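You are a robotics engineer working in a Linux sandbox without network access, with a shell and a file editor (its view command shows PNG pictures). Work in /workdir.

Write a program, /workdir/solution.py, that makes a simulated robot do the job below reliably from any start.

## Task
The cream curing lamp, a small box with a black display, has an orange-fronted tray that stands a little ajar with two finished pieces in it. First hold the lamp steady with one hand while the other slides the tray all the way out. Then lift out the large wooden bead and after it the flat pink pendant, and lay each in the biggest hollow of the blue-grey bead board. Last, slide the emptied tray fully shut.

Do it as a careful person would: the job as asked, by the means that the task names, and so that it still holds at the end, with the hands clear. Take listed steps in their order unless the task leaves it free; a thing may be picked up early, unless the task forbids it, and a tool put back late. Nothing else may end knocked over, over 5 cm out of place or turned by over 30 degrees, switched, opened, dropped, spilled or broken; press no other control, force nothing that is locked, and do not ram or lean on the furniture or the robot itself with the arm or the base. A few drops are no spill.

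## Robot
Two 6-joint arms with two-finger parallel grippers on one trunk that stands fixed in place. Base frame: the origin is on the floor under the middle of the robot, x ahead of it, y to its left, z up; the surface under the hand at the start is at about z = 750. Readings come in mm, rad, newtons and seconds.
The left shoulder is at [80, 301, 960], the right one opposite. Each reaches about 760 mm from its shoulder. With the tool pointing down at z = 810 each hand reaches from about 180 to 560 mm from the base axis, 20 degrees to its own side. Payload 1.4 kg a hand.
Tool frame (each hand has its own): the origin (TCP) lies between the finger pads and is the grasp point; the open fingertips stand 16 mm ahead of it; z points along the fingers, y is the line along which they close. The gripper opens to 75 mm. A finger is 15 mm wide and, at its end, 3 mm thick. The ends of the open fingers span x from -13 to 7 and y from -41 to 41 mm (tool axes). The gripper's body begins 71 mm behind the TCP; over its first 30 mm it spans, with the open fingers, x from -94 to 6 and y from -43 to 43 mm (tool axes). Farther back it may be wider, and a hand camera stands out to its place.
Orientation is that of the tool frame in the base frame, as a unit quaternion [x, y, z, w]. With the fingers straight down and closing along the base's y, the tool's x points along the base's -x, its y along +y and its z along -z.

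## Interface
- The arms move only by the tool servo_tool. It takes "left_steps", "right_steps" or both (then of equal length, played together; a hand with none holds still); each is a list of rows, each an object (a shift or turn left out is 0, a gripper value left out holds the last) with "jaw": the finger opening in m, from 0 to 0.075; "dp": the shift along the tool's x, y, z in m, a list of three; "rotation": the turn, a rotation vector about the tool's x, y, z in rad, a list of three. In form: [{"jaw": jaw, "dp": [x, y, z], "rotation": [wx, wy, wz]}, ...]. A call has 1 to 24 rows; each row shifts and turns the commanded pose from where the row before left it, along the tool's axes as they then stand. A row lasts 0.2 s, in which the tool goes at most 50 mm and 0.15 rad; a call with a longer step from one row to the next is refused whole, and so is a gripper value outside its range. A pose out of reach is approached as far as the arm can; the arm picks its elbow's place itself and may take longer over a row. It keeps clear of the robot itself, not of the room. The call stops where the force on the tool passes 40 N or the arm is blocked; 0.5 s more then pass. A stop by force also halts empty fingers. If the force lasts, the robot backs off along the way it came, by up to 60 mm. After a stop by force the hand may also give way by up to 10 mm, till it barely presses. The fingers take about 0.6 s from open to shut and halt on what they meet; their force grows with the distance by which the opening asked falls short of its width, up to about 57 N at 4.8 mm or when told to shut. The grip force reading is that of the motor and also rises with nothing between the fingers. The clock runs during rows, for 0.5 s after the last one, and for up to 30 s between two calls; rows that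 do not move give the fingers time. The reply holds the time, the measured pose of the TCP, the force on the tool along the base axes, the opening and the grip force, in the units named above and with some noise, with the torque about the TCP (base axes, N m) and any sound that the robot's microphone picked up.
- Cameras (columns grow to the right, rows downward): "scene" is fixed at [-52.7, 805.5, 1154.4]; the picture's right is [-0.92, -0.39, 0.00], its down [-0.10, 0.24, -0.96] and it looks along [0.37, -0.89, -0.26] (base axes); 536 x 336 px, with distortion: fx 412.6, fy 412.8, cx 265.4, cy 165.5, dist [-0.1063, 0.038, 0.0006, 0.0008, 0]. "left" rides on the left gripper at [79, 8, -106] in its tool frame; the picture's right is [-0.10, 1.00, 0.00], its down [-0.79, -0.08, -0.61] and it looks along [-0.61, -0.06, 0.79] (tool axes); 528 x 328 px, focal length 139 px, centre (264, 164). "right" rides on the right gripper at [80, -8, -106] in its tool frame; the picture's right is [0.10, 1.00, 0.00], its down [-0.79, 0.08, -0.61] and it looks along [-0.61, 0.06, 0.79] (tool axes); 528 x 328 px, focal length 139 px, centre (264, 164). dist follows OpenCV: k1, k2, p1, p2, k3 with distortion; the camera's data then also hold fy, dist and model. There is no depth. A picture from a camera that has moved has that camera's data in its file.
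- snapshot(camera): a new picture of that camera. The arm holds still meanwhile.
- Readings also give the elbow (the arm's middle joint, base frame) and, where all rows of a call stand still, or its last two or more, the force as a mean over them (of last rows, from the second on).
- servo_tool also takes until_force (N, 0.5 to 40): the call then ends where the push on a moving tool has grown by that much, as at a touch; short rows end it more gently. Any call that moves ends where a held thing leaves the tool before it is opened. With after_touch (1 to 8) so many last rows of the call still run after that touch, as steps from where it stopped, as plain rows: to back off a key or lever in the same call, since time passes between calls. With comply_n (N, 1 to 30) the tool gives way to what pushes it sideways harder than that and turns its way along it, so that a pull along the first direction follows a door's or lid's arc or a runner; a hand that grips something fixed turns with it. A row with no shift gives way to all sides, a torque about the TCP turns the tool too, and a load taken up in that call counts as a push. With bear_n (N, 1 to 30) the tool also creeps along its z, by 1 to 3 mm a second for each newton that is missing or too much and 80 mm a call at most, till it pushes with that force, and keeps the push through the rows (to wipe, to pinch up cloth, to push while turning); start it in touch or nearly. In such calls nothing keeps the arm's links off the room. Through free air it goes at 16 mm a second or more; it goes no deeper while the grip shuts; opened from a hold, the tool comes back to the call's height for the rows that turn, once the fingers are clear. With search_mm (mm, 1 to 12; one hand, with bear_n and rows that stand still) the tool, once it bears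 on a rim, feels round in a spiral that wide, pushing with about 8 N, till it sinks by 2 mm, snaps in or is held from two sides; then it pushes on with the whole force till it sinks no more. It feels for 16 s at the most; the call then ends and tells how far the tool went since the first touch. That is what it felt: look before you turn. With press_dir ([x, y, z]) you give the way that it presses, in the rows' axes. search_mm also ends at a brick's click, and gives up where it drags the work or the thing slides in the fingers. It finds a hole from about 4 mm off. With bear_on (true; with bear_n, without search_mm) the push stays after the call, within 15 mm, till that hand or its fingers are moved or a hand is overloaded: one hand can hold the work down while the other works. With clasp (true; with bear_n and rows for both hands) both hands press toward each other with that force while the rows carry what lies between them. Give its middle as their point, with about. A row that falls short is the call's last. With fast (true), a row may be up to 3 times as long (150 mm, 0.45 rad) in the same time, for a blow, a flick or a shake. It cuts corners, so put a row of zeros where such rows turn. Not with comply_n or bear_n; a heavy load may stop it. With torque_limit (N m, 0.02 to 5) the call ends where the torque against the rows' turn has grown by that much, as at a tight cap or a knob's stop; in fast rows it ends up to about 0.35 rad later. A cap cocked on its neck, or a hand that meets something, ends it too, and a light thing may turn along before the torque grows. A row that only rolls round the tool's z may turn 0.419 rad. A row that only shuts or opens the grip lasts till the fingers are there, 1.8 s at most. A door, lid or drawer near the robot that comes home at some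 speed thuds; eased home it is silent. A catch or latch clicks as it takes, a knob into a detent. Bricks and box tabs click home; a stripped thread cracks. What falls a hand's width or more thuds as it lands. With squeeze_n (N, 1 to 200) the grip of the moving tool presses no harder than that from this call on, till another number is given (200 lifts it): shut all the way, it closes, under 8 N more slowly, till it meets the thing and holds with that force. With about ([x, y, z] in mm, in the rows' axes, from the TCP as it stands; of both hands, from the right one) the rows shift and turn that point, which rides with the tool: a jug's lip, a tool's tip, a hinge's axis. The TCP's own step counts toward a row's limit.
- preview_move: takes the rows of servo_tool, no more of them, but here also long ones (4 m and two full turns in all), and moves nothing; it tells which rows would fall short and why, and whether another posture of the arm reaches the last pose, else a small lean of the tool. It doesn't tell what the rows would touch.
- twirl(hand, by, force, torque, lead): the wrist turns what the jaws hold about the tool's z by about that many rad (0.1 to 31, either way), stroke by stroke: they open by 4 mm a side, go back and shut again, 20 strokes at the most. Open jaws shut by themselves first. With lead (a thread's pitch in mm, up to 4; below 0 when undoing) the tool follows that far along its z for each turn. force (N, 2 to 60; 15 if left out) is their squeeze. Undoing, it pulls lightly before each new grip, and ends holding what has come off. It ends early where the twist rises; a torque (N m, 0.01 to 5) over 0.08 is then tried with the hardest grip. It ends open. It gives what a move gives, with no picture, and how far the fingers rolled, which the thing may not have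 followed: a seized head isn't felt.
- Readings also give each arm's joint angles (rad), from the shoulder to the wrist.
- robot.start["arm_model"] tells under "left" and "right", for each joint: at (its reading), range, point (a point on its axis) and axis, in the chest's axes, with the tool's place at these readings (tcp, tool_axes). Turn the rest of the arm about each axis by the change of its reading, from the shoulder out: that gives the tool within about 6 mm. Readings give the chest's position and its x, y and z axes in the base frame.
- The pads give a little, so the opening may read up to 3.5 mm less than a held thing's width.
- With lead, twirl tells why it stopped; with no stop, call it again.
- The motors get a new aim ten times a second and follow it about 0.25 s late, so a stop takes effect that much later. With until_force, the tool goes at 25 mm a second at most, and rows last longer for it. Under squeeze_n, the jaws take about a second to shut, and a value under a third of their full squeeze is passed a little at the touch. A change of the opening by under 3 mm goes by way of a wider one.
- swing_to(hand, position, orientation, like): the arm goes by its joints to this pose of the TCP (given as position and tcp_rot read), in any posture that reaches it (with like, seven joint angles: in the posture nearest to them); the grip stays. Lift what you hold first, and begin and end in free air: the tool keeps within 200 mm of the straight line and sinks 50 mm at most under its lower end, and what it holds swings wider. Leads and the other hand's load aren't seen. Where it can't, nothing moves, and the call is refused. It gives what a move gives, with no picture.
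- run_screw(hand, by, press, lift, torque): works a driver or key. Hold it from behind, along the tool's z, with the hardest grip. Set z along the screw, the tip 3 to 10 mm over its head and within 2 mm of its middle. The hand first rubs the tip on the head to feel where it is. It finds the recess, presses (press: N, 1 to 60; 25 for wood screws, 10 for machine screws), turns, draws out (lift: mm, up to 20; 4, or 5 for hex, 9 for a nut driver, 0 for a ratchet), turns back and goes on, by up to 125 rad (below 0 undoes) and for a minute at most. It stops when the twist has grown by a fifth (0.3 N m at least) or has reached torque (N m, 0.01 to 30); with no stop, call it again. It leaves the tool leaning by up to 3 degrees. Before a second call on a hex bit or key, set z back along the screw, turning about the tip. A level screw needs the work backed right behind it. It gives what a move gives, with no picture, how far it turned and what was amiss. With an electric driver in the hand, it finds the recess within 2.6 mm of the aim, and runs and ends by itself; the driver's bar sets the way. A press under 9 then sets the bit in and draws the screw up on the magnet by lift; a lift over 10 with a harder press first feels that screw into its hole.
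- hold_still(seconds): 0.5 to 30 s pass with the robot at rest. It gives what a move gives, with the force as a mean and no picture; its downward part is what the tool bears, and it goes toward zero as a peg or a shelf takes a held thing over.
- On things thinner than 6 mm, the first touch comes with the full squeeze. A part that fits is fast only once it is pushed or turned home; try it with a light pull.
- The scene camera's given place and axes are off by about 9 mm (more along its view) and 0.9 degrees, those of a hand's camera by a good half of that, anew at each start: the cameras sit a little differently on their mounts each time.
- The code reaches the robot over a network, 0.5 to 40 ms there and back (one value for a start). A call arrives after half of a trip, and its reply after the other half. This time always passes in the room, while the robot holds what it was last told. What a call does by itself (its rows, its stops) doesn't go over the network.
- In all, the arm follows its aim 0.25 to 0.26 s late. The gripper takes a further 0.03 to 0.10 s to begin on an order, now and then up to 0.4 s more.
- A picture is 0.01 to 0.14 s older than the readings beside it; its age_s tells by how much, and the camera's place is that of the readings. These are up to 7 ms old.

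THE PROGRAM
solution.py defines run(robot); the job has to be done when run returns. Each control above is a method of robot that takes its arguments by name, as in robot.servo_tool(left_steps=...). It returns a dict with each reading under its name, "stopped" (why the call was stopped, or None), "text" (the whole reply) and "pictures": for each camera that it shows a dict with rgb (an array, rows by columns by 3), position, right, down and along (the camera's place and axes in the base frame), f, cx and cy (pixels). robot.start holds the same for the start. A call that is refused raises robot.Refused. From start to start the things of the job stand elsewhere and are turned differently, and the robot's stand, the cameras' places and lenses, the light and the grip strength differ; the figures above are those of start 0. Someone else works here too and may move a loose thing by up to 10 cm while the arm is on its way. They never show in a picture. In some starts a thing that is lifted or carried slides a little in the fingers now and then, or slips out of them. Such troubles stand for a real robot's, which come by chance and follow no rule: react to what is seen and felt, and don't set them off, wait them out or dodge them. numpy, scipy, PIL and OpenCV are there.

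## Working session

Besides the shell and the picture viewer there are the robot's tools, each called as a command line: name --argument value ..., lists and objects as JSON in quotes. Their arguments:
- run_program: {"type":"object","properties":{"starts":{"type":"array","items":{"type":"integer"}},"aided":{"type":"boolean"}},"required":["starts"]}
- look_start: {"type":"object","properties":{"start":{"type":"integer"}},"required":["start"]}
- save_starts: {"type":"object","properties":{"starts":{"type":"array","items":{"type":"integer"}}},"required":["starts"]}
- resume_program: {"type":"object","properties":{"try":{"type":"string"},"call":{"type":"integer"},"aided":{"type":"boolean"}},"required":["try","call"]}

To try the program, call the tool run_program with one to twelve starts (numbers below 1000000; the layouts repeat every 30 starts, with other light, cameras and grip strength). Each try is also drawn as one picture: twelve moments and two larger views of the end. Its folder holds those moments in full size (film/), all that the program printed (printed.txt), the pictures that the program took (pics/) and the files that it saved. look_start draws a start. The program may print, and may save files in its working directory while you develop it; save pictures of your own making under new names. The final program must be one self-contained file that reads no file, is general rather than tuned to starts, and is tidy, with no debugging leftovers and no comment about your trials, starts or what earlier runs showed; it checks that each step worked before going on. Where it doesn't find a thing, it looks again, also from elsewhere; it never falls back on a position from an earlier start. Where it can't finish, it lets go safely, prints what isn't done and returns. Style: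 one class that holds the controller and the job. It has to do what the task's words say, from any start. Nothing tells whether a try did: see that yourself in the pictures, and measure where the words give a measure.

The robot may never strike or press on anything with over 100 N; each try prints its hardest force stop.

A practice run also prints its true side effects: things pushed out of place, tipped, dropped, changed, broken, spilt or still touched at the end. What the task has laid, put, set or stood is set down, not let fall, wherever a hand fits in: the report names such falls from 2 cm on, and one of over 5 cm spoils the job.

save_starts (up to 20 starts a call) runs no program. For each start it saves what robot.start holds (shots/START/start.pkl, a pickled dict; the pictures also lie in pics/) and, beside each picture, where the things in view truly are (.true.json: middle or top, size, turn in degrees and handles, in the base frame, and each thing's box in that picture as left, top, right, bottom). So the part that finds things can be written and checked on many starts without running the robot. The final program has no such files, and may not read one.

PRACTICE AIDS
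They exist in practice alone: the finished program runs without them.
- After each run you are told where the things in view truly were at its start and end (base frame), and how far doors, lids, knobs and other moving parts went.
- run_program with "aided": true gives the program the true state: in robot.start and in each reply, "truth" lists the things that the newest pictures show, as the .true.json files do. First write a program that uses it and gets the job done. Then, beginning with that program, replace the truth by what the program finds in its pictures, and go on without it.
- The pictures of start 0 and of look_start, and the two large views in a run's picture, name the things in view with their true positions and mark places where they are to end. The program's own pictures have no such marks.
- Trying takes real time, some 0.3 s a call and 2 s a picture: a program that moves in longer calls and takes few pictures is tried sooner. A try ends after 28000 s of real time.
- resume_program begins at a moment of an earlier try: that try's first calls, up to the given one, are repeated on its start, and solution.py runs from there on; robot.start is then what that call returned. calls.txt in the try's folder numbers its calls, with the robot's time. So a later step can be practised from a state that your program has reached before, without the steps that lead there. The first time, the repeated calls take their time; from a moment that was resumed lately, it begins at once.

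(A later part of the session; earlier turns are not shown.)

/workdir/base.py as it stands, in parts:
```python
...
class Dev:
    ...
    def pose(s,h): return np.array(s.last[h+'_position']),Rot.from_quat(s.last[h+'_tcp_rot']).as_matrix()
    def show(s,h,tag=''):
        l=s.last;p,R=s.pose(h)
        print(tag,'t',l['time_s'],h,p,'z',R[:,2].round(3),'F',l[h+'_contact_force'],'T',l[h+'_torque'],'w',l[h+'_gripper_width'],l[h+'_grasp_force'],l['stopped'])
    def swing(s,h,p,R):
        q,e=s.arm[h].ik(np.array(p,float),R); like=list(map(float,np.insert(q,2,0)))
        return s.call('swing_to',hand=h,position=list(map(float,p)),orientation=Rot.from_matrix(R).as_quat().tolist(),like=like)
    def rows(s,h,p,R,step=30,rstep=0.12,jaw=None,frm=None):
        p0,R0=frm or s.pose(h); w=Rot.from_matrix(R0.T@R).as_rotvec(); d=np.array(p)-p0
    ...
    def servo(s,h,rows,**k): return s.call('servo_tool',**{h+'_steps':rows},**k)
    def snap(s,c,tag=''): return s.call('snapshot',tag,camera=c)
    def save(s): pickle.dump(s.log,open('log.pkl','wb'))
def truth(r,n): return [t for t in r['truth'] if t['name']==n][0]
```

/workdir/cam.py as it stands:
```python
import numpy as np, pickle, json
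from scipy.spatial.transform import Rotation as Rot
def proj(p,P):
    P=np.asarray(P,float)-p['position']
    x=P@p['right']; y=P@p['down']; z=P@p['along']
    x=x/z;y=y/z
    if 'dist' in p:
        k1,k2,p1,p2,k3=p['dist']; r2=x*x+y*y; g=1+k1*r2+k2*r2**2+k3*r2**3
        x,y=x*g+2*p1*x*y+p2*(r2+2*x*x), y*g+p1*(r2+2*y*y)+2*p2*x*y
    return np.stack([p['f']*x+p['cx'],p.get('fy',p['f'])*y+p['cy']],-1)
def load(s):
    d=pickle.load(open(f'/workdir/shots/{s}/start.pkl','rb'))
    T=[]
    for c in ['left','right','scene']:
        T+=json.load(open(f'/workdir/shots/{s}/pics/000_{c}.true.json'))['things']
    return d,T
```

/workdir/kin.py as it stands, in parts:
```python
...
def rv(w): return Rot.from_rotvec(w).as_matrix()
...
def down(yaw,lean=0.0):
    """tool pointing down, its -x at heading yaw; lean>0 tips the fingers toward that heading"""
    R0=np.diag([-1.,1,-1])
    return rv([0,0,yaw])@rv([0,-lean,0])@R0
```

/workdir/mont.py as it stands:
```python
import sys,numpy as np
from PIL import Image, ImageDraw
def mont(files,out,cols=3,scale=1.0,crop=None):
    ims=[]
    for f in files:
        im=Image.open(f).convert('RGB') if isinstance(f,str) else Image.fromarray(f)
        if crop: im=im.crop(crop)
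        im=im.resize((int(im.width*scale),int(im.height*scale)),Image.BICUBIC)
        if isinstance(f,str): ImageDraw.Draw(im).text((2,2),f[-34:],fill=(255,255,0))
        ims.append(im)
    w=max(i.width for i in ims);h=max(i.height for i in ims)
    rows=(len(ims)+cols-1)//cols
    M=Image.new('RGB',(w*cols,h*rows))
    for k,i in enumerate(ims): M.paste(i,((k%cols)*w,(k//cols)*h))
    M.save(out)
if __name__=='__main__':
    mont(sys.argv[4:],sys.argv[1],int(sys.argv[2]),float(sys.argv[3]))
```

```bash
cd /workdir; python3 - <<'E'
s=open('base.py').read()
s=s.replace("like=list(map(float,np.insert(q,2,0)))\n","like=list(map(float,np.insert(q,2,0)))\n        if e>1: print('unreachable',p,e); return None\n")
open('base.py','w').write(s)
E
cat > e1.py <<'E'
def run(robot):
    D=Dev(robot)
    try: go(D)
    finally: D.save()
def sw(D,h,p,R):
    try:
        r=D.swing(h,p,R)
        if r: D.show(h,'swing %s'%np.round(p)); D.snap(h)
    except D.r.Refused as e: print(e)
def go(D):
    st=D.r.start
    L=truth(st,'uv resin lamp'); c=np.array(L['centre'],float); y=np.radians(L['yaw'])
    D.swing('right',[300,-250,950],down(0)); D.show('right','swing')
    for yaw,lean,off,z in [(-15,0,40,900),(-15,0,40,865),(-15,0,-20,865),(-15,-12,20,865),(70,0,40,865),(-100,0,40,865),(30,0,40,865),(-15,0,40,950),(-15,20,80,880)]:
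        a=np.radians(yaw); p=np.r_[c[:2]+off*np.array([np.cos(a),np.sin(a)]),z]
        sw(D,'left',p,down(a,np.radians(lean)))
    sw(D,'left',[300,400,860],down(np.radians(40),0))
    for j in [50,25,0]:
        D.servo('left',[{'jaw':j/1000}]); D.show('left','jaw'); D.snap('left')
    D.servo('left',[{'jaw':0.075}])
    D.swing('left',[300,300,980],down(0))
    B=truth(st,'near bead board'); c=np.array(B['centre'],float)
    for yaw,lean,off,z in [(20,0,-40,900),(20,10,0,830),(-60,0,-20,850),(100,0,0,850),(20,25,70,850)]:
        a=np.radians(20); p=np.r_[c[:2]+off*np.array([np.cos(a),np.sin(a)]),z]
        sw(D,'right',p,down(np.radians(yaw),np.radians(lean)))
    D.snap('scene')
E
cat kin.py base.py e1.py > solution.py
```

```text
(no output)
```

run_program --starts '[0]' --aided true

```text
start 0: the program ran to its end; ended at 22 s after 36 calls; force stops 0; side effects: none; picture: runs/004_start0/film.png
truly, at the start (base frame, mm): uv resin lamp middle [414.0, 198.0, 790.0], turned -105.0 degrees; uv lamp tray middle [374.0, 209.0, 768.0], slid to 20.0 (shut 0.0, open 95.0); large wooden bead middle [379.0, 230.0, 771.0], turned -106.0 degrees; near bead board big well top [577.0, -124.0, 754.0], turned -109.0 degrees; resin pendant middle [375.0, 193.0, 766.0], turned -106.0 degrees; uv lamp start key middle [375.0, 167.0, 829.0], slid to -0.0 (shut 0.0, open 2.0); uv resin lamp plug middle [488.0, 317.0, 771.0], turned -94.0 degrees; uv resin lamp cord middle [481.0, 290.0, 763.0]; white triangle scoop middle [526.0, -6.0, 770.0], turned 97.0 degrees; near bead board middle [535.0, -109.0, 757.0], turned -109.0 degrees; resin pendant middle [563.0, 354.0, 752.0], turned -60.0 degrees; clear elastic spool middle [485.0, -196.0, 770.0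], turned -110.0 degrees; metal bangle middle [575.0, 260.0, 753.0], turned -90.0 degrees; resin pendant middle [573.0, 389.0, 752.0], turned -85.0 degrees
truly, at the end (base frame, mm): uv resin lamp middle [414.0, 198.0, 790.0], turned -105.0 degrees; uv lamp tray middle [374.0, 209.0, 768.0], slid to 20.0 (shut 0.0, open 95.0); large wooden bead middle [379.0, 230.0, 771.0], turned -106.0 degrees; near bead board big well top [577.0, -124.0, 754.0], turned -109.0 degrees; resin pendant middle [375.0, 193.0, 766.0], turned -106.0 degrees; near bead board middle [535.0, -109.0, 757.0], turned -109.0 degrees; white triangle scoop middle [526.0, -6.0, 770.0], turned 97.0 degrees; clear elastic spool middle [485.0, -196.0, 770.0], turned -110.0 degrees; uv lamp start key middle [375.0, 167.0, 829.0], slid to -0.0 (shut 0.0, open 2.0); pouch drawstring middle [631.0, -283.0, 753.0]; long steel tweezers middle [850.0, -51.0, 780.0], turned 47.0 degrees; tweezer arm middle [857.0, -59.0, 780.0], turned to -0.0 degrees (shut 0.0, open 8.0); pine bead tray middle [848.0, -64.0, 763.0], turned -90.0 degrees; uv resin lamp plug middle [488.0, 317.0, 771.0], turned -94.0 degrees; hair claw jaw middle [576.0, -326.0, 767.0], turned to -0.0 degrees (shut 0.0, open 38.0); uv resin lamp cord middle [481.0, 290.0, 763.0]
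truly, parts that move: uv lamp tray slides from 0 (shut) to 95 (open) mm: 20 at the start, 20 to 20 on the way, 20 at the end; uv lamp start key slides from 0 (shut) to 2 (open) mm: -0 at the start, -0 to -0 on the way, -0 at the end; hair claw jaw turns from 0 (shut) to 38 (open) degrees: -0 at the start, -0 to -0 on the way, -0 at the end; cleaner start key slides from 0 (shut) to 2 (open) mm: -0 at the start, -0 to -0 on the way, -0 at the end; cleaner lid turns from 0 (shut) to 102 (open) degrees: -0 at the start, -0 to -0 on the way, -0 at the end; dial turns from 0 (shut) to 355 (open) degrees: 0 at the start, 0 to 0 on the way, 0 at the end; tweezer arm turns from 0 (shut) to 8 (open) degrees: -0 at the start, -0 to -0 on the way, -0 at the end
swing t 1.2 right [ 303.4 -248.7  950.2] z [ 0.004 -0.002 -1.   ] F [5.0, 1.7, 1.6] T [-0.04, -0.06, -0.05] w 75.0 0.1 None
swing [453. 188. 900.] t 2.4 left [452.7 187.9 901.3] z [ 0.006 -0.003 -1.   ] F [-10.4, 3.7, -2.7] T [0.03, -0.12, 0.02] w 75.0 0.1 None
swing [453. 188. 865.] t 3.2 left [455. 188. 871.] z [ 0.012 -0.004 -1.   ] F [1.3, -0.3, 2.1] T [0.07, 0.06, 0.0] w 75.0 0.0 None
swing [395. 203. 865.] t 4.3 left [396.3 204.4 862.8] z [-0.006  0.003 -1.   ] F [6.4, -1.6, 0.1] T [0.01, 0.04, -0.01] w 75.0 0.1 None
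swing [433. 193. 865.] t 5.4 left [433.3 193.7 867.8] z [-0.188  0.053 -0.981] F [-7.8, 2.8, -0.5] T [0.02, -0.05, -0.02] w 75.0 0.1 None
swing [428. 236. 865.] t 6.7 left [428.5 234.9 862.1] z [-0.007 -0.    -1.   ] F [5.5, -0.1, -0.4] T [0.03, 0.03, -0.07] w 75.0 0.1 None
swing [407. 159. 865.] t 8.3 left [404.2 159.6 861.9] z [-0.008  0.004 -1.   ] F [-5.2, 3.9, -1.2] T [-0.07, 0.0, 0.06] w 75.0 0.1 None
swing [449. 218. 865.] t 9.7 left [448.4 218.1 867.2] z [ 0.015 -0.002 -1.   ] F [-5.9, 0.8, -0.4] T [0.02, -0.02, -0.05] w 75.0 0.0 None
swing [453. 188. 950.] t 10.8 left [452.  188.3 951.5] z [ 0.004 -0.002 -1.   ] F [-10.2, 2.1, -3.7] T [-0.05, -0.05, 0.04] w 75.0 0.0 None
swing [491. 177. 880.] t 12.0 left [492.3 177.3 876.3] z [ 0.323 -0.088 -0.942] F [4.7, -1.2, 0.3] T [-0.02, 0.07, 0.0] w 75.0 0.2 None
swing [300 400 860] t 13.2 left [301.5 400.6 858.2] z [-0.003  0.003 -1.   ] F [5.0, 2.0, -1.2] T [0.03, 0.04, -0.01] w 75.0 0.0 None
jaw t 14.2 left [300.8 400.2 858.4] z [-0.005  0.002 -1.   ] F [2.1, 0.7, -1.0] T [0.02, -0.02, -0.02] w 50.0 0.1 None
jaw t 15.2 left [300.4 400.  858.5] z [-0.007  0.002 -1.   ] F [1.5, 0.7, -1.5] T [0.02, -0.03, -0.04] w 25.0 0.0 None
jaw t 16.1 left [300.4 399.9 858.5] z [-0.007  0.002 -1.   ] F [4.2, 0.5, -0.1] T [-0.04, 0.0, -0.05] w 0.0 43.8 None
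unreachable [ 497.41229517 -122.68080573  900.        ] 41.786790932618324
swing [ 535. -109.  830.] t 19.8 right [ 529.3 -111.7  828. ] z [ 0.137  0.05  -0.989] F [-3.9, -1.5, 0.1] T [0.03, 0.09, -0.02] w 75.0 0.1 None
swing [ 516. -116.  850.] t 21.1 right [ 513.2 -115.5  838.7] z [-0.02  -0.011 -1.   ] F [-0.5, 0.1, -2.9] T [0.0, -0.04, 0.05] w 75.0 0.2 None
unreachable [ 535. -109.  850.] 16.131213797965643
swing [601. -85. 850.] t 22.3 right [594.5 -88.2 846.1] z [ 0.368  0.138 -0.92 ] F [-2.9, -2.1, 0.8] T [0.07, 0.12, -0.07] w 75.0 0.0 None
```

```bash
cd /workdir; ls runs/004_start0/pics/*.png | wc -l; python3 mont.py /tmp/m.png 3 1 $(ls runs/004_start0/pics/*.png | tail -n +4)
```

```text
20
```

View /tmp/m.png

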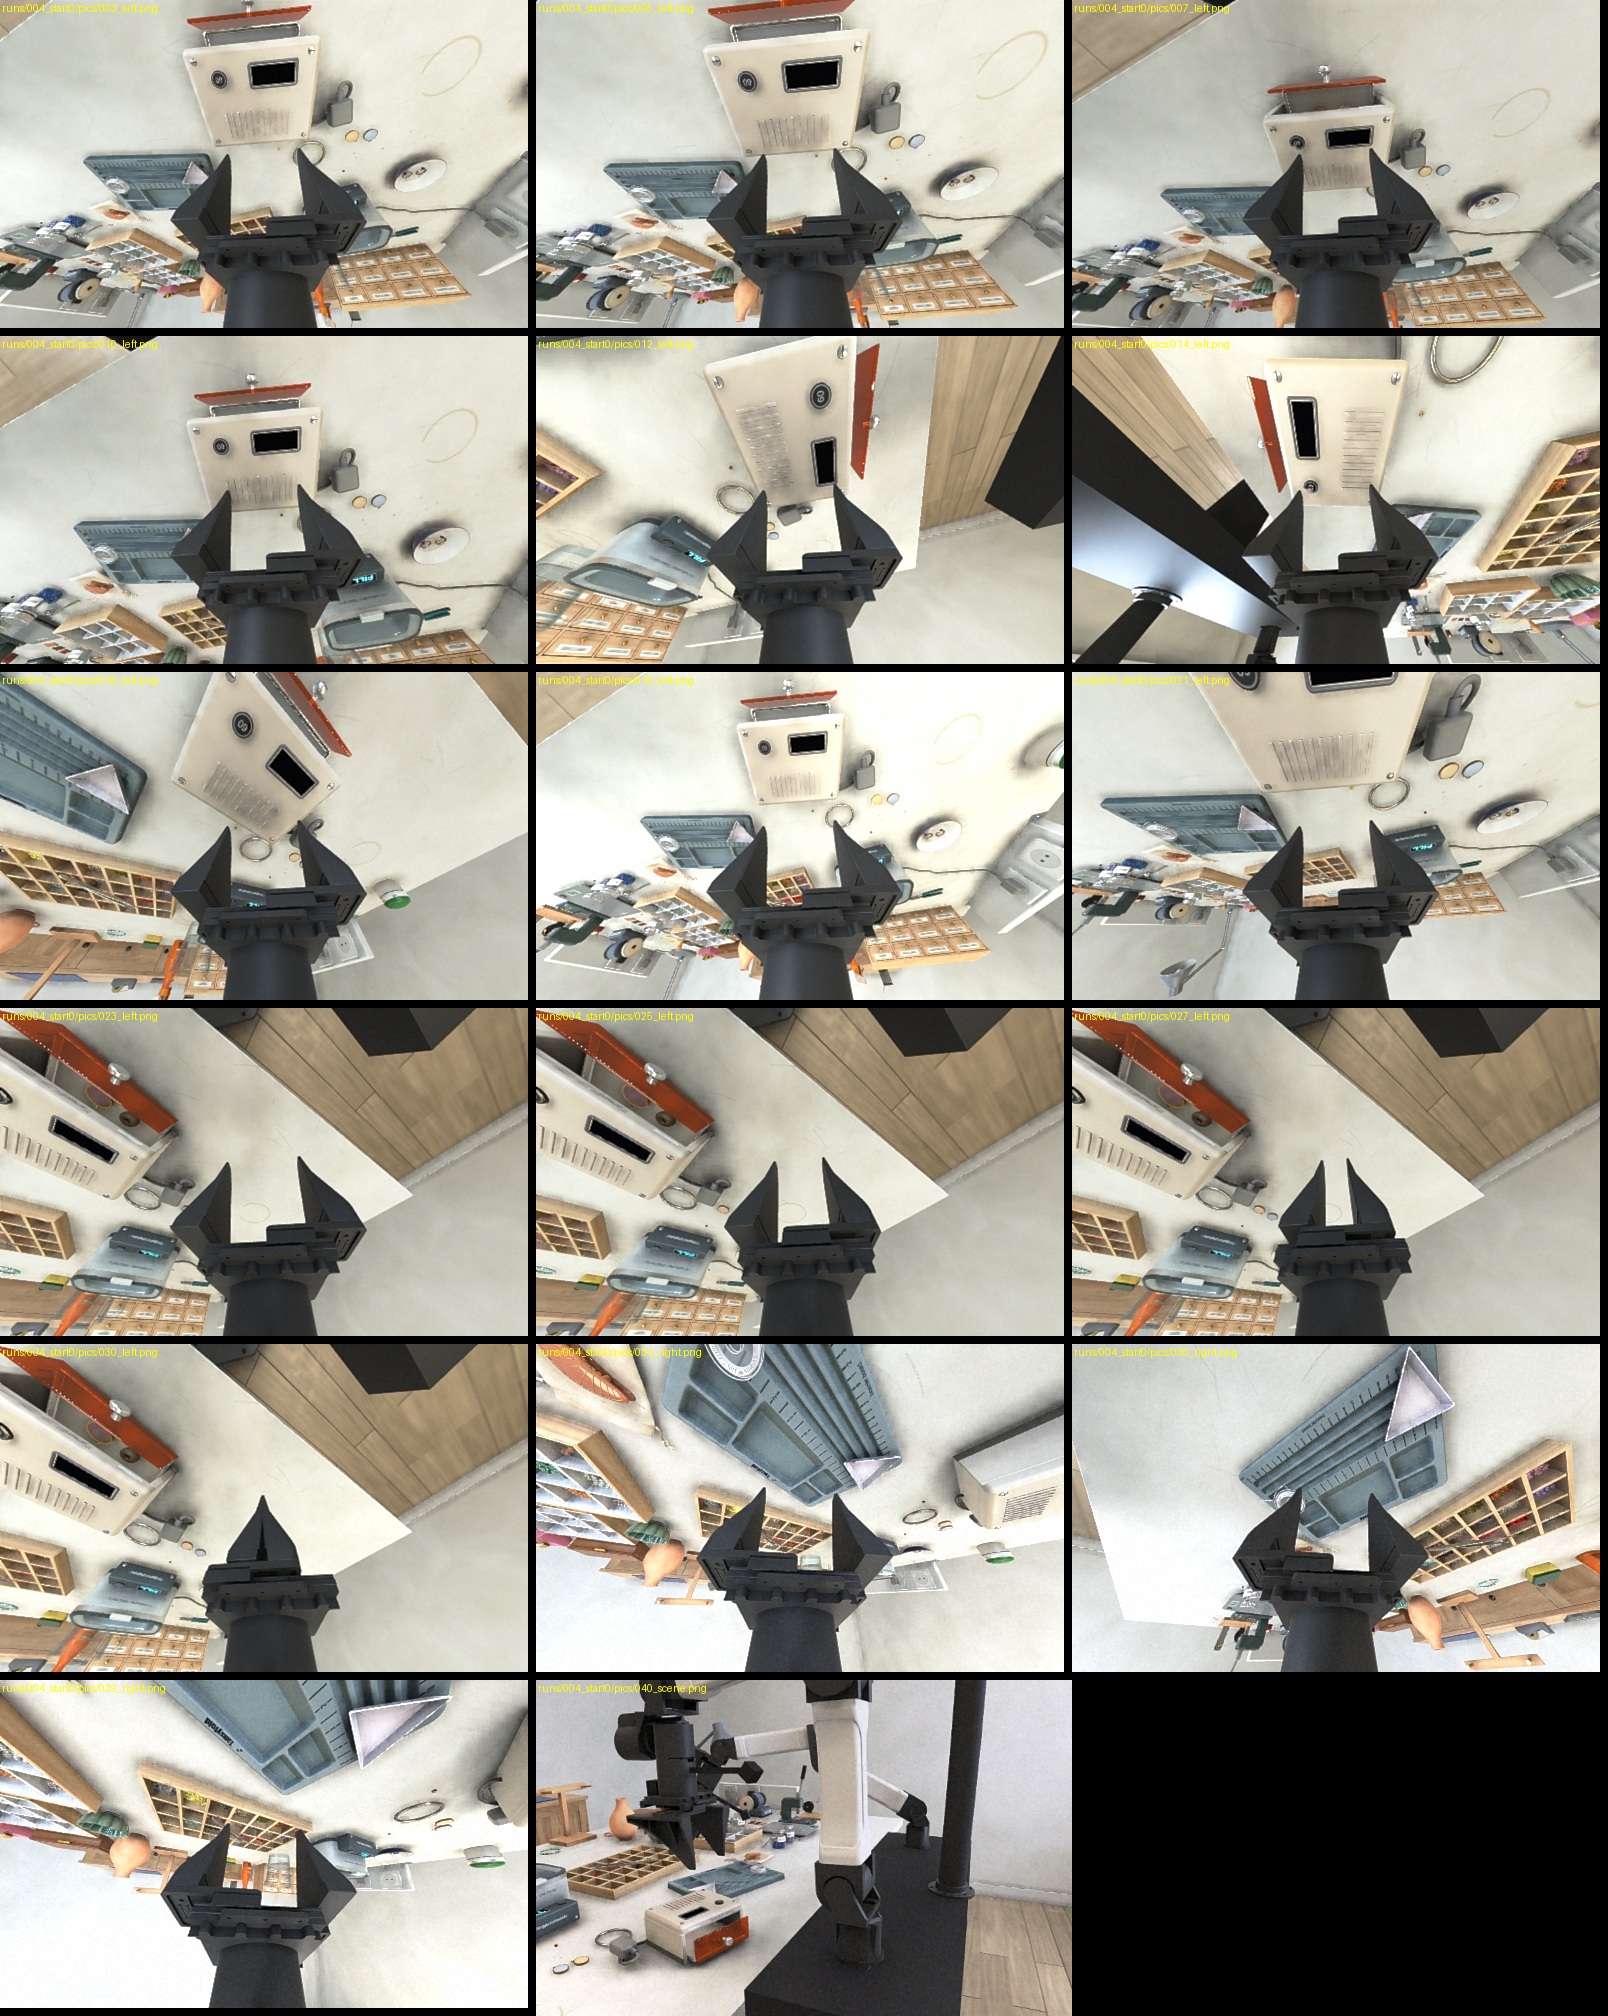

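```bash
cd /workdir; cat >> cam.py <<'E'
import cv2
def pics(run):
    log=pickle.load(open(f'/workdir/runs/{run}/log.pkl','rb')); out=[]; last={}
    for n,k,r in log:
        last={**last,**r}
        for c,p in r.get('pictures',{}).items(): out.append((n,c,p,last))
    return out
def ortho(p,c,yaw,z,W,H,s):
    X,Y=np.meshgrid((np.arange(int(W*s))+.5)/s-W/2,H/2-(np.arange(int(H*s))+.5)/s)
    ex=np.array([np.cos(yaw),np.sin(yaw)]);ey=np.array([-ex[1],ex[0]])
    P=np.dstack([c[0]+X*ex[0]+Y*ey[0],c[1]+X*ex[1]+Y*ey[1],np.full_like(X,z)])
    uv=proj(p,P).astype(np.float32); uv[((P-p['position'])@p['along'])<1]=-9
    return cv2.remap(p['rgb'],uv[...,0],uv[...,1],cv2.INTER_CUBIC)
E
cat > t.py <<'E'
from cam import *
from mont import mont
P=pics('004_start0'); ims=[]
for n,c,p,r in P[3:12]:
    im=ortho(p,[414,198],np.radians(-105),829,200,180,2.5).copy()
    cv2.rectangle(im,(int(250-76*2.5),int(225-60.5*2.5)),(int(250+76*2.5),int(225+60.5*2.5)),(0,255,0),1)
    ims.append(im)
mont(ims,'/tmp/m.png',3)
print(P[3][2].keys(),P[3][3].keys())
E
python3 t.py
```

```text
dict_keys(['position', 'right', 'down', 'along', 'f', 'cx', 'cy', 'age_s', 'rgb']) dict_keys(['stopped', 'text', 'time_s', 'left_position', 'left_tcp_rot', 'left_contact_force', 'left_torque', 'left_gripper_width', 'left_grasp_force', 'left_joint angles', 'left_elbow', 'right_position', 'right_tcp_rot', 'right_contact_force', 'right_torque', 'right_gripper_width', 'right_grasp_force', 'right_joint angles', 'right_elbow', 'chest position', 'chest axes', 'truth', 'pictures', 'arm_model', 'taken'])
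```

View /tmp/m.png

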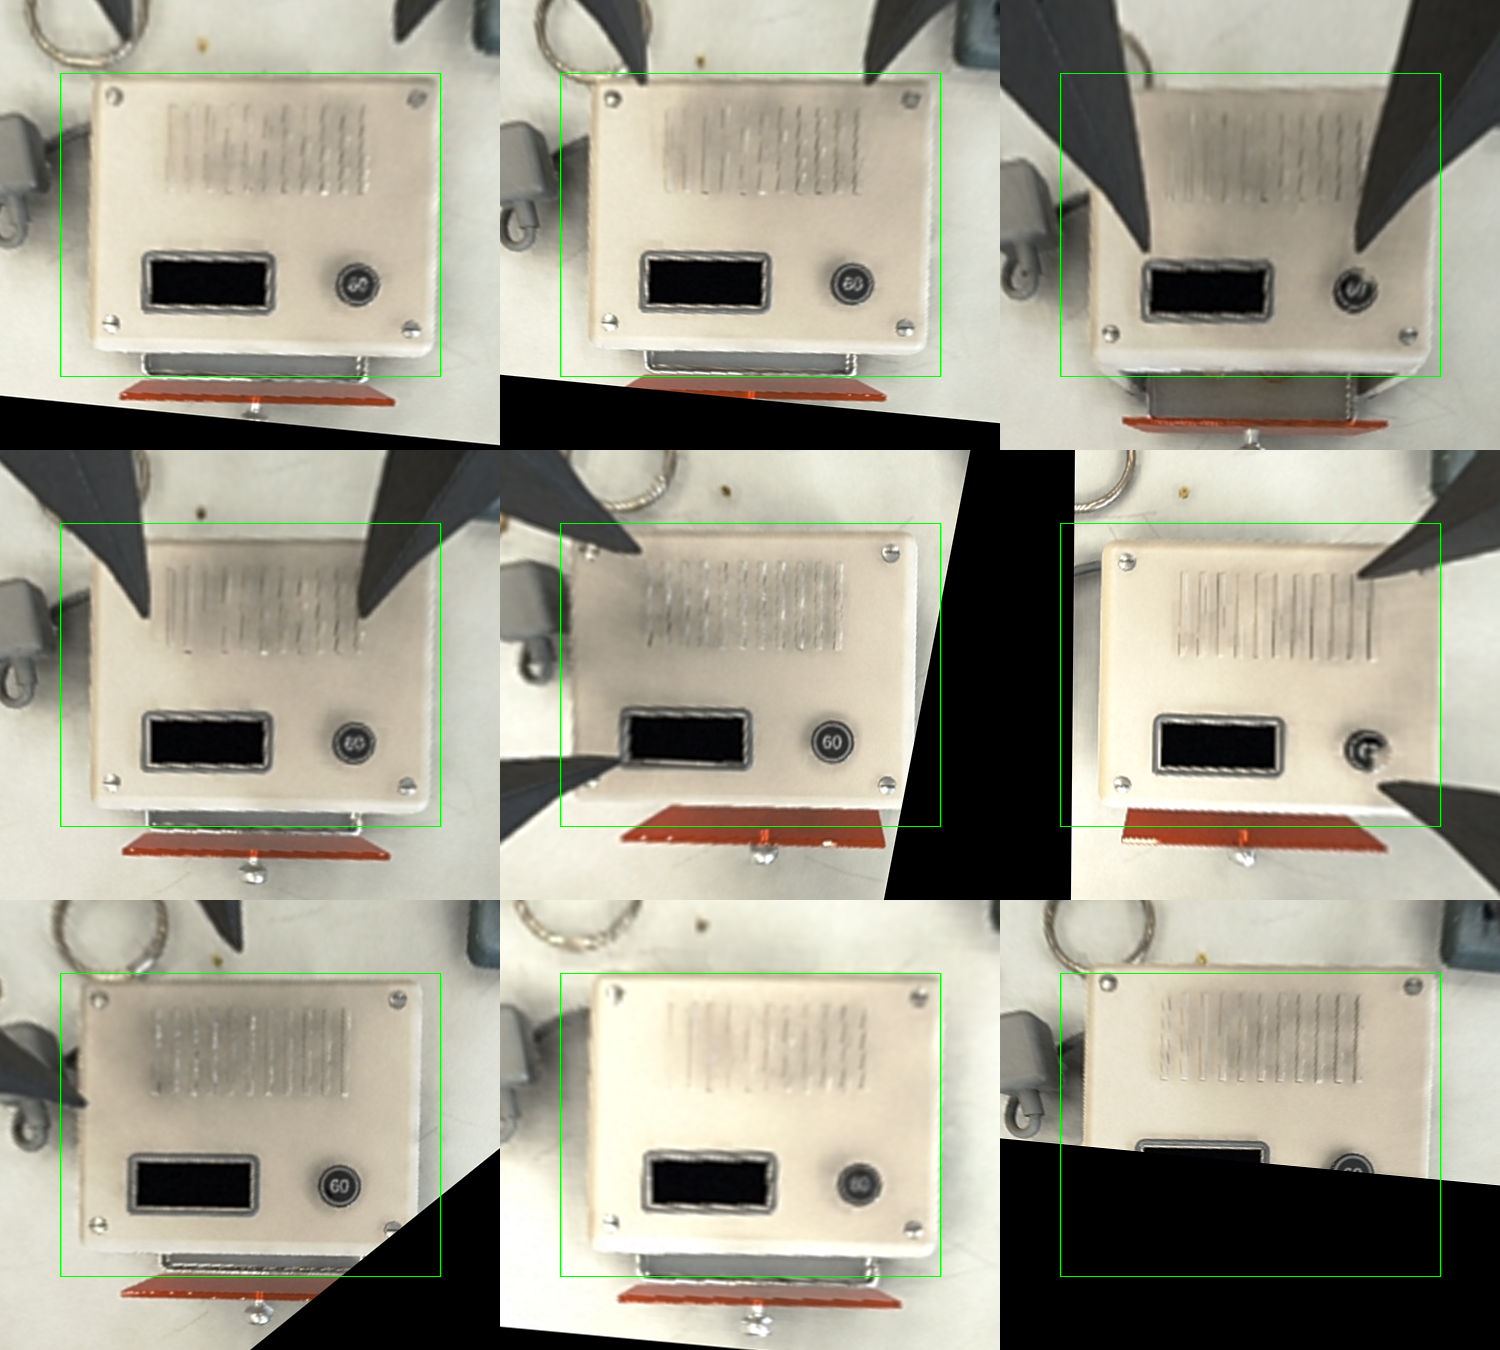

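```bash
cd /workdir; cat > t.py <<'E'
from cam import *
from collections import defaultdict
A=defaultdict(list); names=defaultdict(list)
for s in range(30):
    d,T=load(s); g=lambda n:[t for t in T if t['name']==n]
    L=g('uv resin lamp')[0];y=np.radians(L['yaw']);R=Rot.from_rotvec([0,0,y]).as_matrix();c=np.array(L['centre']);c[2]=750
    f=lambda p:R.T@(np.array(p)-c)
    tr=g('uv lamp tray')[0]
    if s!=8:
        A['handle'].append(f(tr['handles'][0])+[0,tr['now'],0]); A['tray'].append(f(tr['centre'])+[0,tr['now'],0])
        for t in g('uv lamp start key')[:1]: A['key'].append(f(t['handles'][0]))
        for t in g('large wooden bead')[:1]: A['bead'].append(f(t['centre'])+[0,tr['now'],0])
        for t in [t for t in g('resin pendant') if t['centre'][2]>760][:1]: A['pend'].append(f(t['centre'])+[0,tr['now'],0])
    else: print(L,tr,g('uv resin lamp cord')[0],g('uv resin lamp plug')[0])
    print(s,'plug',[f(t['centre']).round() for t in g('uv resin lamp plug')[:1]],[t['foot_top_z'] for t in g('uv resin lamp plug')[:1]],'cordtop',[t['top_z'] for t in g('uv resin lamp cord')[:1]],L['tilt'],L['foot_top_z'])
    for B in g('near bead board')[:1]:
        y=np.radians(B['yaw']);R=Rot.from_rotvec([0,0,y]).as_matrix();c=np.array(B['centre']);c[2]=750
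        A['well'].append(f(g('near bead board big well')[0]['top']))
        for n in ['white triangle scoop','clear elastic spool']:
            for t in g(n)[:1]: A[n].append(f(t['centre']))
    for t in {t['name']+str(t.get('centre')):t for t in T}.values():
        if 'centre' in t and 'size' in t: names[t['name']].append(t['centre']+t['size']+[t['foot_top_z'][1]])
for k,v in A.items(): print(k,np.mean(v,0).round(2),np.std(v,0).round(2),len(v))
for k,v in names.items(): v=np.array(v); print(k,len(v),v[:,:2].min(0),v[:,:2].max(0),v[0,3:])
E
python3 t.py
```

```text
0 plug [array([-134.,   41.,   21.])] [[747.0, 795.0]] cordtop [778.0] 0 [750.0, 829.0]
1 plug [array([-100.,   46.,   21.])] [[749.0, 794.0]] cordtop [800.0] 0 [750.0, 829.0]
2 plug [array([-10., 127.,  21.])] [[744.0, 799.0]] cordtop [803.0] 0 [750.0, 829.0]
3 plug [array([-100.,   52.,   30.])] [[753.0, 806.0]] cordtop [784.0] 0 [750.0, 829.0]
4 plug [array([-142.,  133.,   21.])] [[749.0, 794.0]] cordtop [786.0] 0 [750.0, 829.0]
5 plug [array([ -60., -138.,   23.])] [[746.0, 800.0]] cordtop [781.0] 0 [750.0, 829.0]
6 plug [array([ 46., 153.,  21.])] [[750.0, 793.0]] cordtop [783.0] 0 [750.0, 829.0]
7 plug [] [] cordtop [] 0 [750.0, 829.0]
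{'name': 'uv resin lamp', 'centre': [358.0, 205.0, 794.0], 'size': [152.0, 121.0, 80.0], 'yaw': 9.0, 'tilt': 4, 'foot_top_z': [750.0, 838.0], 'box': [244, 98, 300, 168]} {'name': 'uv lamp tray', 'centre': [364.0, 165.0, 769.0], 'handles': [[374.0, 107.0, 780.0]], 'moves': 'slides', 'axis': [0.16, -0.98, -0.07], 'now': 21.0, 'shut_open': [0.0, 95.0], 'box': [235, 113, 253, 163]} {'name': 'uv resin lamp cord', 'centre': [367.0, 282.0, 761.0], 'corners': [[410.0, 319.0, 782.0], [389.0, 320.0, 777.0], [312.0, 261.0, 772.0], [322.0, 259.0, 755.0]], 'top_z': 782.0, 'box': [300, 136, 316, 150]} {'name': 'uv resin lamp plug', 'centre': [440.0, 318.0, 771.0], 'size': [36.0, 40.0, 43.0], 'yaw': -91.0, 'tilt': 1, 'foot_top_z': [749.0, 793.0], 'box': [311, 149, 319, 161]}
8 plug [array([99., 99., 21.])] [[749.0, 793.0]] cordtop [782.0] 4 [750.0, 838.0]
9 plug [array([124., 191.,  21.])] [[746.0, 796.0]] cordtop [775.0] 0 [750.0, 829.0]
10 plug [array([-83., 175.,  21.])] [[750.0, 793.0]] cordtop [808.0] 0 [750.0, 829.0]
11 plug [array([111., 144.,  21.])] [[750.0, 793.0]] cordtop [782.0] 0 [750.0, 829.0]
12 plug [] [] cordtop [] 0 [750.0, 829.0]
13 plug [array([-85., 106.,  21.])] [[750.0, 793.0]] cordtop [791.0] 0 [750.0, 829.0]
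14 plug [] [] cordtop [] 0 [750.0, 829.0]
15 plug [array([-100.,   45.,   28.])] [[750.0, 807.0]] cordtop [783.0] 0 [750.0, 829.0]
16 plug [] [] cordtop [] 0 [750.0, 829.0]
17 plug [array([-89., 100.,  21.])] [[749.0, 794.0]] cordtop [801.0] 0 [750.0, 829.0]
18 plug [] [] cordtop [783.0] 0 [750.0, 829.0]
19 plug [] [] cordtop [] 0 [750.0, 829.0]
20 plug [array([-18., 128.,  21.])] [[746.0, 797.0]] cordtop [801.0] 0 [750.0, 829.0]
21 plug [array([26., 98., 21.])] [[749.0, 794.0]] cordtop [784.0] 0 [750.0, 829.0]
22 plug [array([-96.,  87.,  21.])] [[750.0, 793.0]] cordtop [795.0] 0 [750.0, 829.0]
23 plug [array([-64., 123.,  21.])] [[750.0, 793.0]] cordtop [791.0] 0 [750.0, 829.0]
24 plug [array([-100.,   52.,   29.])] [[753.0, 805.0]] cordtop [783.0] 0 [750.0, 829.0]
25 plug [array([ 21., 110.,  21.])] [[749.0, 794.0]] cordtop [] 0 [750.0, 829.0]
26 plug [array([112.,  90.,  21.])] [[750.0, 793.0]] cordtop [782.0] 0 [750.0, 829.0]
27 plug [array([-21., 131.,  21.])] [[750.0, 793.0]] cordtop [795.0] 0 [750.0, 829.0]
28 plug [] [] cordtop [] 0 [750.0, 829.0]
29 plug [array([ 11., 111.,  21.])] [[749.0, 794.0]] cordtop [782.0] 0 [750.0, 829.0]
handle [ -0.14 -78.85  34.  ] [0.5  0.43 0.  ] 29
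tray [ 2.000e-02 -2.199e+01  1.800e+01] [0.38 0.31 0.  ] 29
key [ 39.99 -29.98  81.  ] [0.39 0.41 0.  ] 27
bead [-21.96 -22.12  21.  ] [0.34 0.89 0.  ] 28
pend [ 14.94 -16.91  16.  ] [0.41 0.88 0.  ] 27
well [2.00e-02 4.48e+01 4.00e+00] [0.36 0.44 0.  ] 29
white triangle scoop [-94.28 -42.48  20.  ] [0.36 0.42 0.  ] 25
clear elastic spool [ 98.25 -18.06  20.  ] [0.43 0.62 0.  ] 29
uv resin lamp 30 [273. -95.] [586. 236.] [152. 121.  80. 829.]
large wooden bead 28 [268. -94.] [585. 230.] [ 19.  19.  14. 778.]
resin pendant 59 [ 278. -112.] [645. 439.] [ 27.  33.   4. 768.]
uv resin lamp plug 23 [ 194. -185.] [608. 320.] [ 36.  40.  43. 795.]
white triangle scoop 25 [ 176. -525.] [615.   7.] [ 66.  76.  11. 776.]
near bead board 29 [ 192. -435.] [594. -60.] [270. 187.  15. 765.]
clear elastic spool 30 [ 175. -472.] [609. -13.] [ 47.  46.  10. 774.]
metal bangle 21 [ 475. -187.] [626. 310.] [ 77.  77.   8. 757.]
kitchen timer 1 [560. 720.] [560. 720.] [ 62.  62.  34. 784.]
long steel tweezers 4 [ 495. -602.] [ 530. -531.] [184.  13.   8. 785.]
orange segment hair claw 17 [ 215. -601.] [ 577. -247.] [ 48.  44.  13. 764.]
lid 12 [ 233. -525.] [ 555. -339.] [ 42.  42.  12. 821.]
jar of blue pony beads 7 [ 233. -525.] [ 555. -339.] [ 50.  50.  68. 818.]
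jar of lilac round beads 1 [ 251. -392.] [ 251. -392.] [ 50.  50.  68. 818.]
pine bead tray 1 [ 484. -574.] [ 484. -574.] [354. 246.  27. 777.]
finger ring 1 [669. 484.] [669. 484.] [ 24.  28.   6. 764.]
```

```bash
cd /workdir; python3 mont.py /tmp/m.png 3 1 $(for s in 5 8 12 16 19; do echo shots/$s/pics/000_{scene,left,right}.png; done); grep -o '{"name": "uv resin lamp cord[^}]*}' shots/5/pics/000_left.true.json
```

```text
{"name": "uv resin lamp cord", "centre": [433.0, -113.0, 770.0], "corners": [[513.0, -67.0, 781.0], [507.0, -64.0, 780.0], [352.0, -151.0, 768.0], [356.0, -155.0, 764.0]], "top_z": 781.0}
```

View /tmp/m.png

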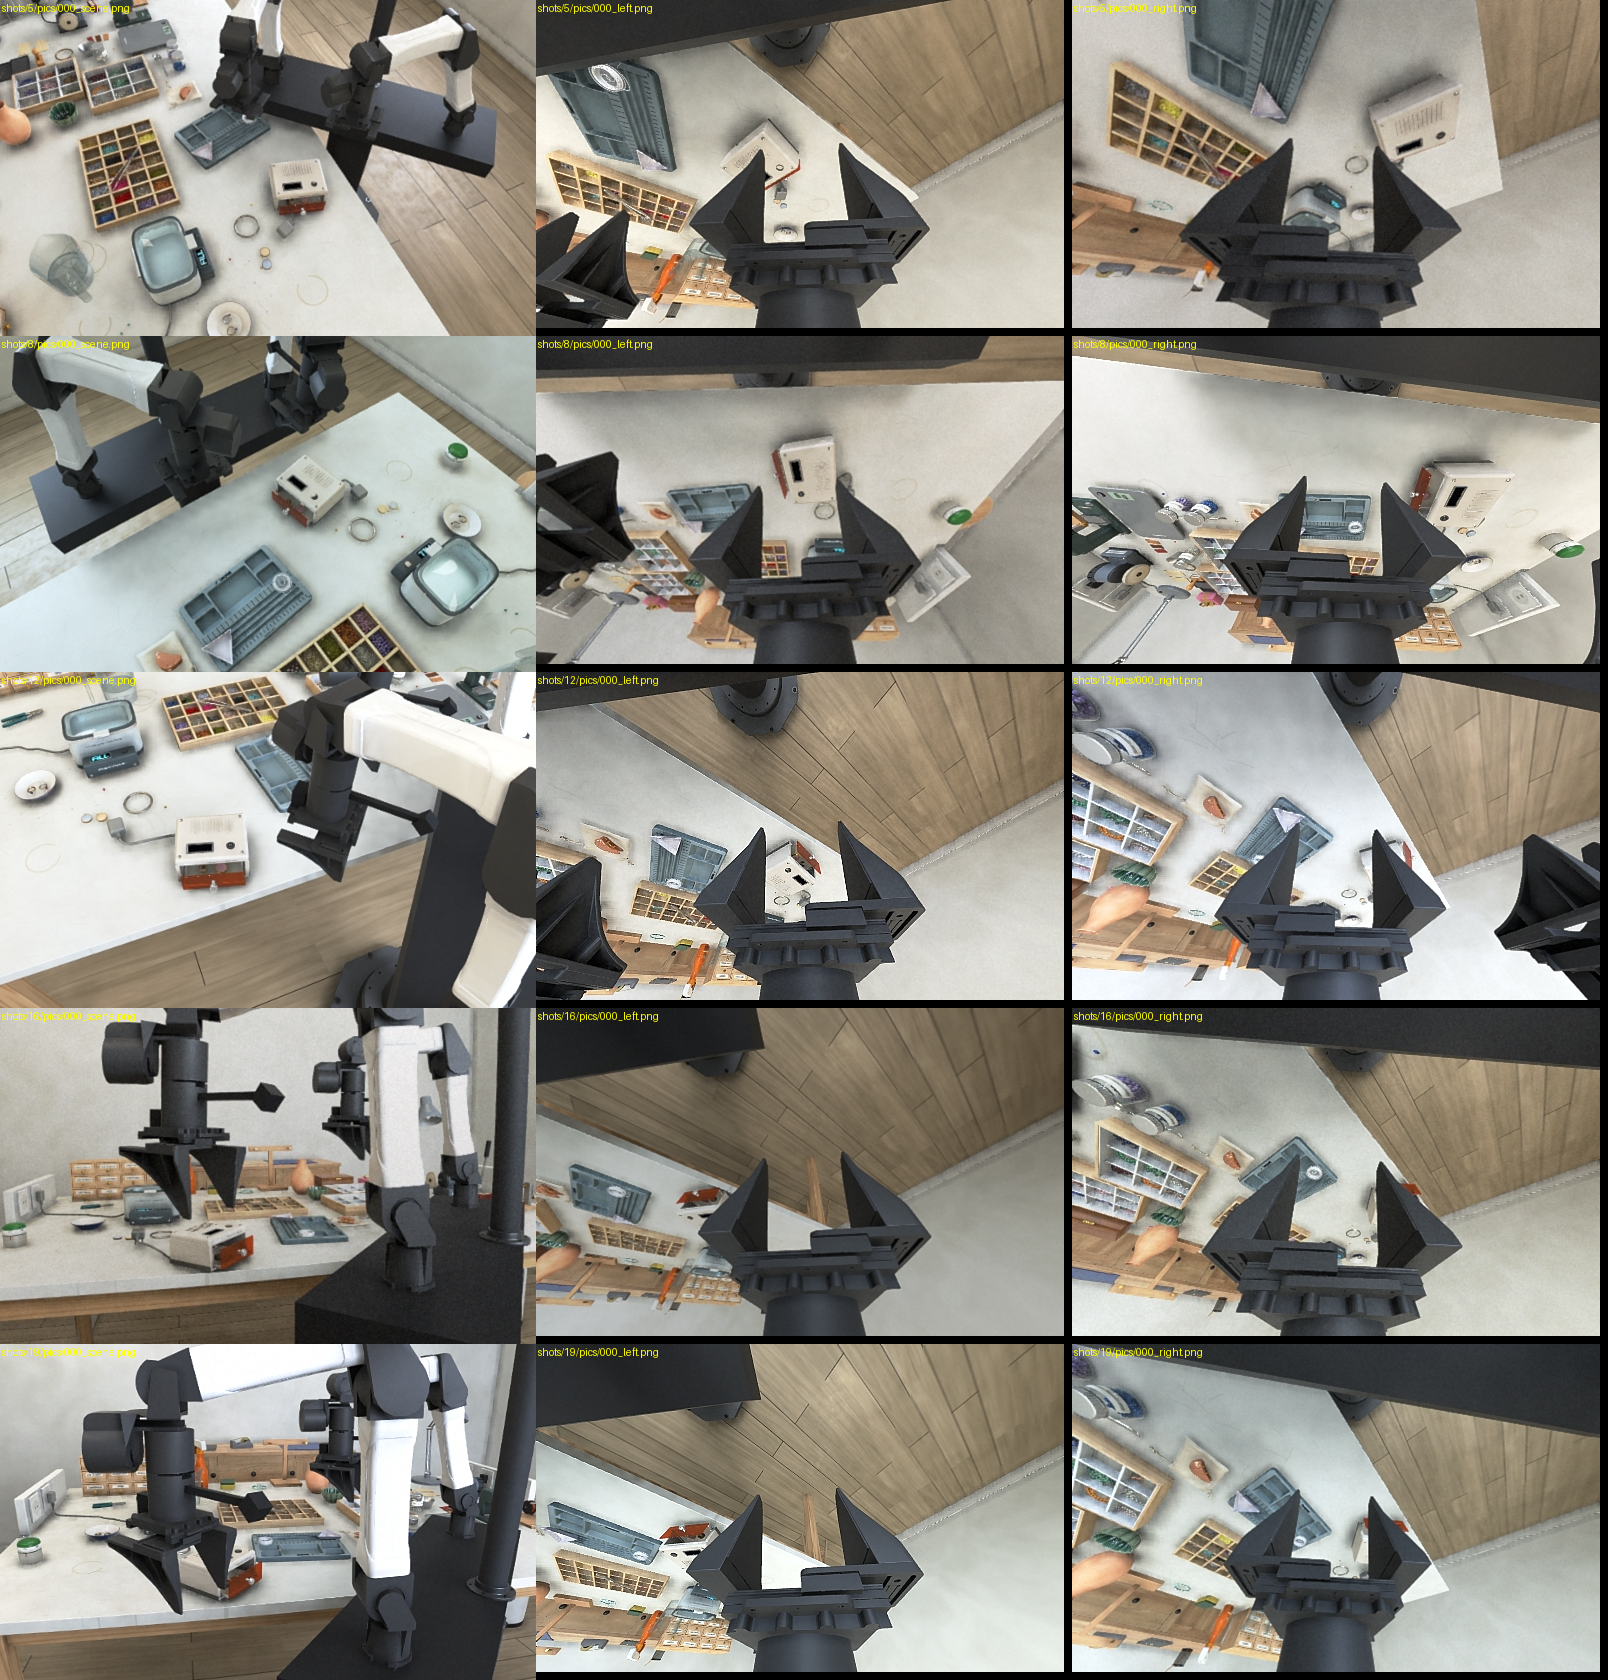

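```bash
cd /workdir; cat > e2.py <<'E'
def run(robot):
    D=Dev(robot)
    try: go(D)
    finally: D.save()
def sw(D,h,p,R,snap=True):
    try:
        r=D.swing(h,p,R)
        if r:
            D.show(h,'swing %s'%np.round(p))
            if snap: D.snap(h)
    except D.r.Refused as e: print(e)
def mv(D,h,p,R=None,n=1,step=20,**k):
    for i in range(n):
        r=D.servo(h,D.rows(h,p,D.pose(h)[1] if R is None else R,step=step),**k); D.show(h,'mv %s'%np.round(p))
    return r
def tr(D,r):
    for t in r.get('truth',[]):
        if t['name'] in('uv resin lamp','uv lamp tray'): print('   ',t['name'],t['centre'],t.get('yaw'),t.get('now'))
def go(D):
    st=D.r.start
    L=truth(st,'uv resin lamp'); c=np.array(L['centre'],float); c[2]=750; y=np.radians(L['yaw']); RL=rv([0,0,y])
    W=lambda *p:c+RL@np.array(p,float)
    # gripper portraits
    sw(D,'right',[330,-140,940],down(np.radians(90),np.radians(25)),False)
    for yaw in [0,-45,-90,-135]:
        sw(D,'left',[350,60,900],down(np.radians(yaw)),False); D.snap('right')
    D.servo('left',[{'jaw':0.0}]); D.snap('right')
    sw(D,'left',[350,60,900],down(np.radians(-90)),False); D.snap('right')
    sw(D,'left',[350,200,900],down(np.radians(-27)),False)
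    # hold
    D.servo('right',[{'jaw':0.0}])
    Rr=down(np.radians(63),np.radians(20))
    sw(D,'right',W(0,35,79+16+25),Rr)
    for i in range(8):
        r=D.servo('right',[{'dp':(Rr.T@[0,0,-0.005]).tolist()}]); D.show('right','down5')
    D.snap('right')
    Rl=down(np.radians(-27))
    D.servo('left',[{'jaw':0.03}])
    sw(D,'left',W(0,-85,79+16+20),Rl); mv(D,'left',W(0,-85,79+16+20),Rl); D.snap('left')
    mv(D,'left',W(0,-85,79+16),Rl); D.snap('left')
    mv(D,'left',W(0,-85,45+16),Rl,step=5,until_force=12); tr(D,D.snap('left')); D.snap('scene')
    for i in range(11):
        r=D.servo('left',[{'dp':(Rl.T@RL@[0,-0.005,0]).tolist()}]*2); D.show('left','pull10'); D.show('right'); 
        if 'sound' in r['text'] or 'heard' in r['text']: print(r['text'])
        if i%2==0 or i>6: tr(D,D.snap('left'))
    D.snap('scene')
    p=D.pose('left')[0]
    mv(D,'left',p+RL@[0,12,0],Rl); mv(D,'left',p+RL@[0,12,60],Rl); tr(D,D.snap('left'))
    mv(D,'right',D.pose('right')[0]+[0,0,50]); sw(D,'right',[330,-250,940],down(0),False)
    D.servo('left',[{'jaw':0.075}])
    for yaw,lean,z in [(-27,0,110),(63,15,110),(-117,15,110),(-117,15,75),(63,15,75)]:
        if z==75: sw(D,'left',W(0,-115,110),down(np.radians(yaw),np.radians(lean)),False); continue
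        sw(D,'left',W(0,-115,z),down(np.radians(yaw),np.radians(lean)))
    sw(D,'left',W(-70,-115,110),down(np.radians(-27)))
    sw(D,'left',W(0,-50,120),down(np.radians(-117)))
    D.snap('scene')
E
cat kin.py base.py e2.py > solution.py
```

```text
(no output)
```

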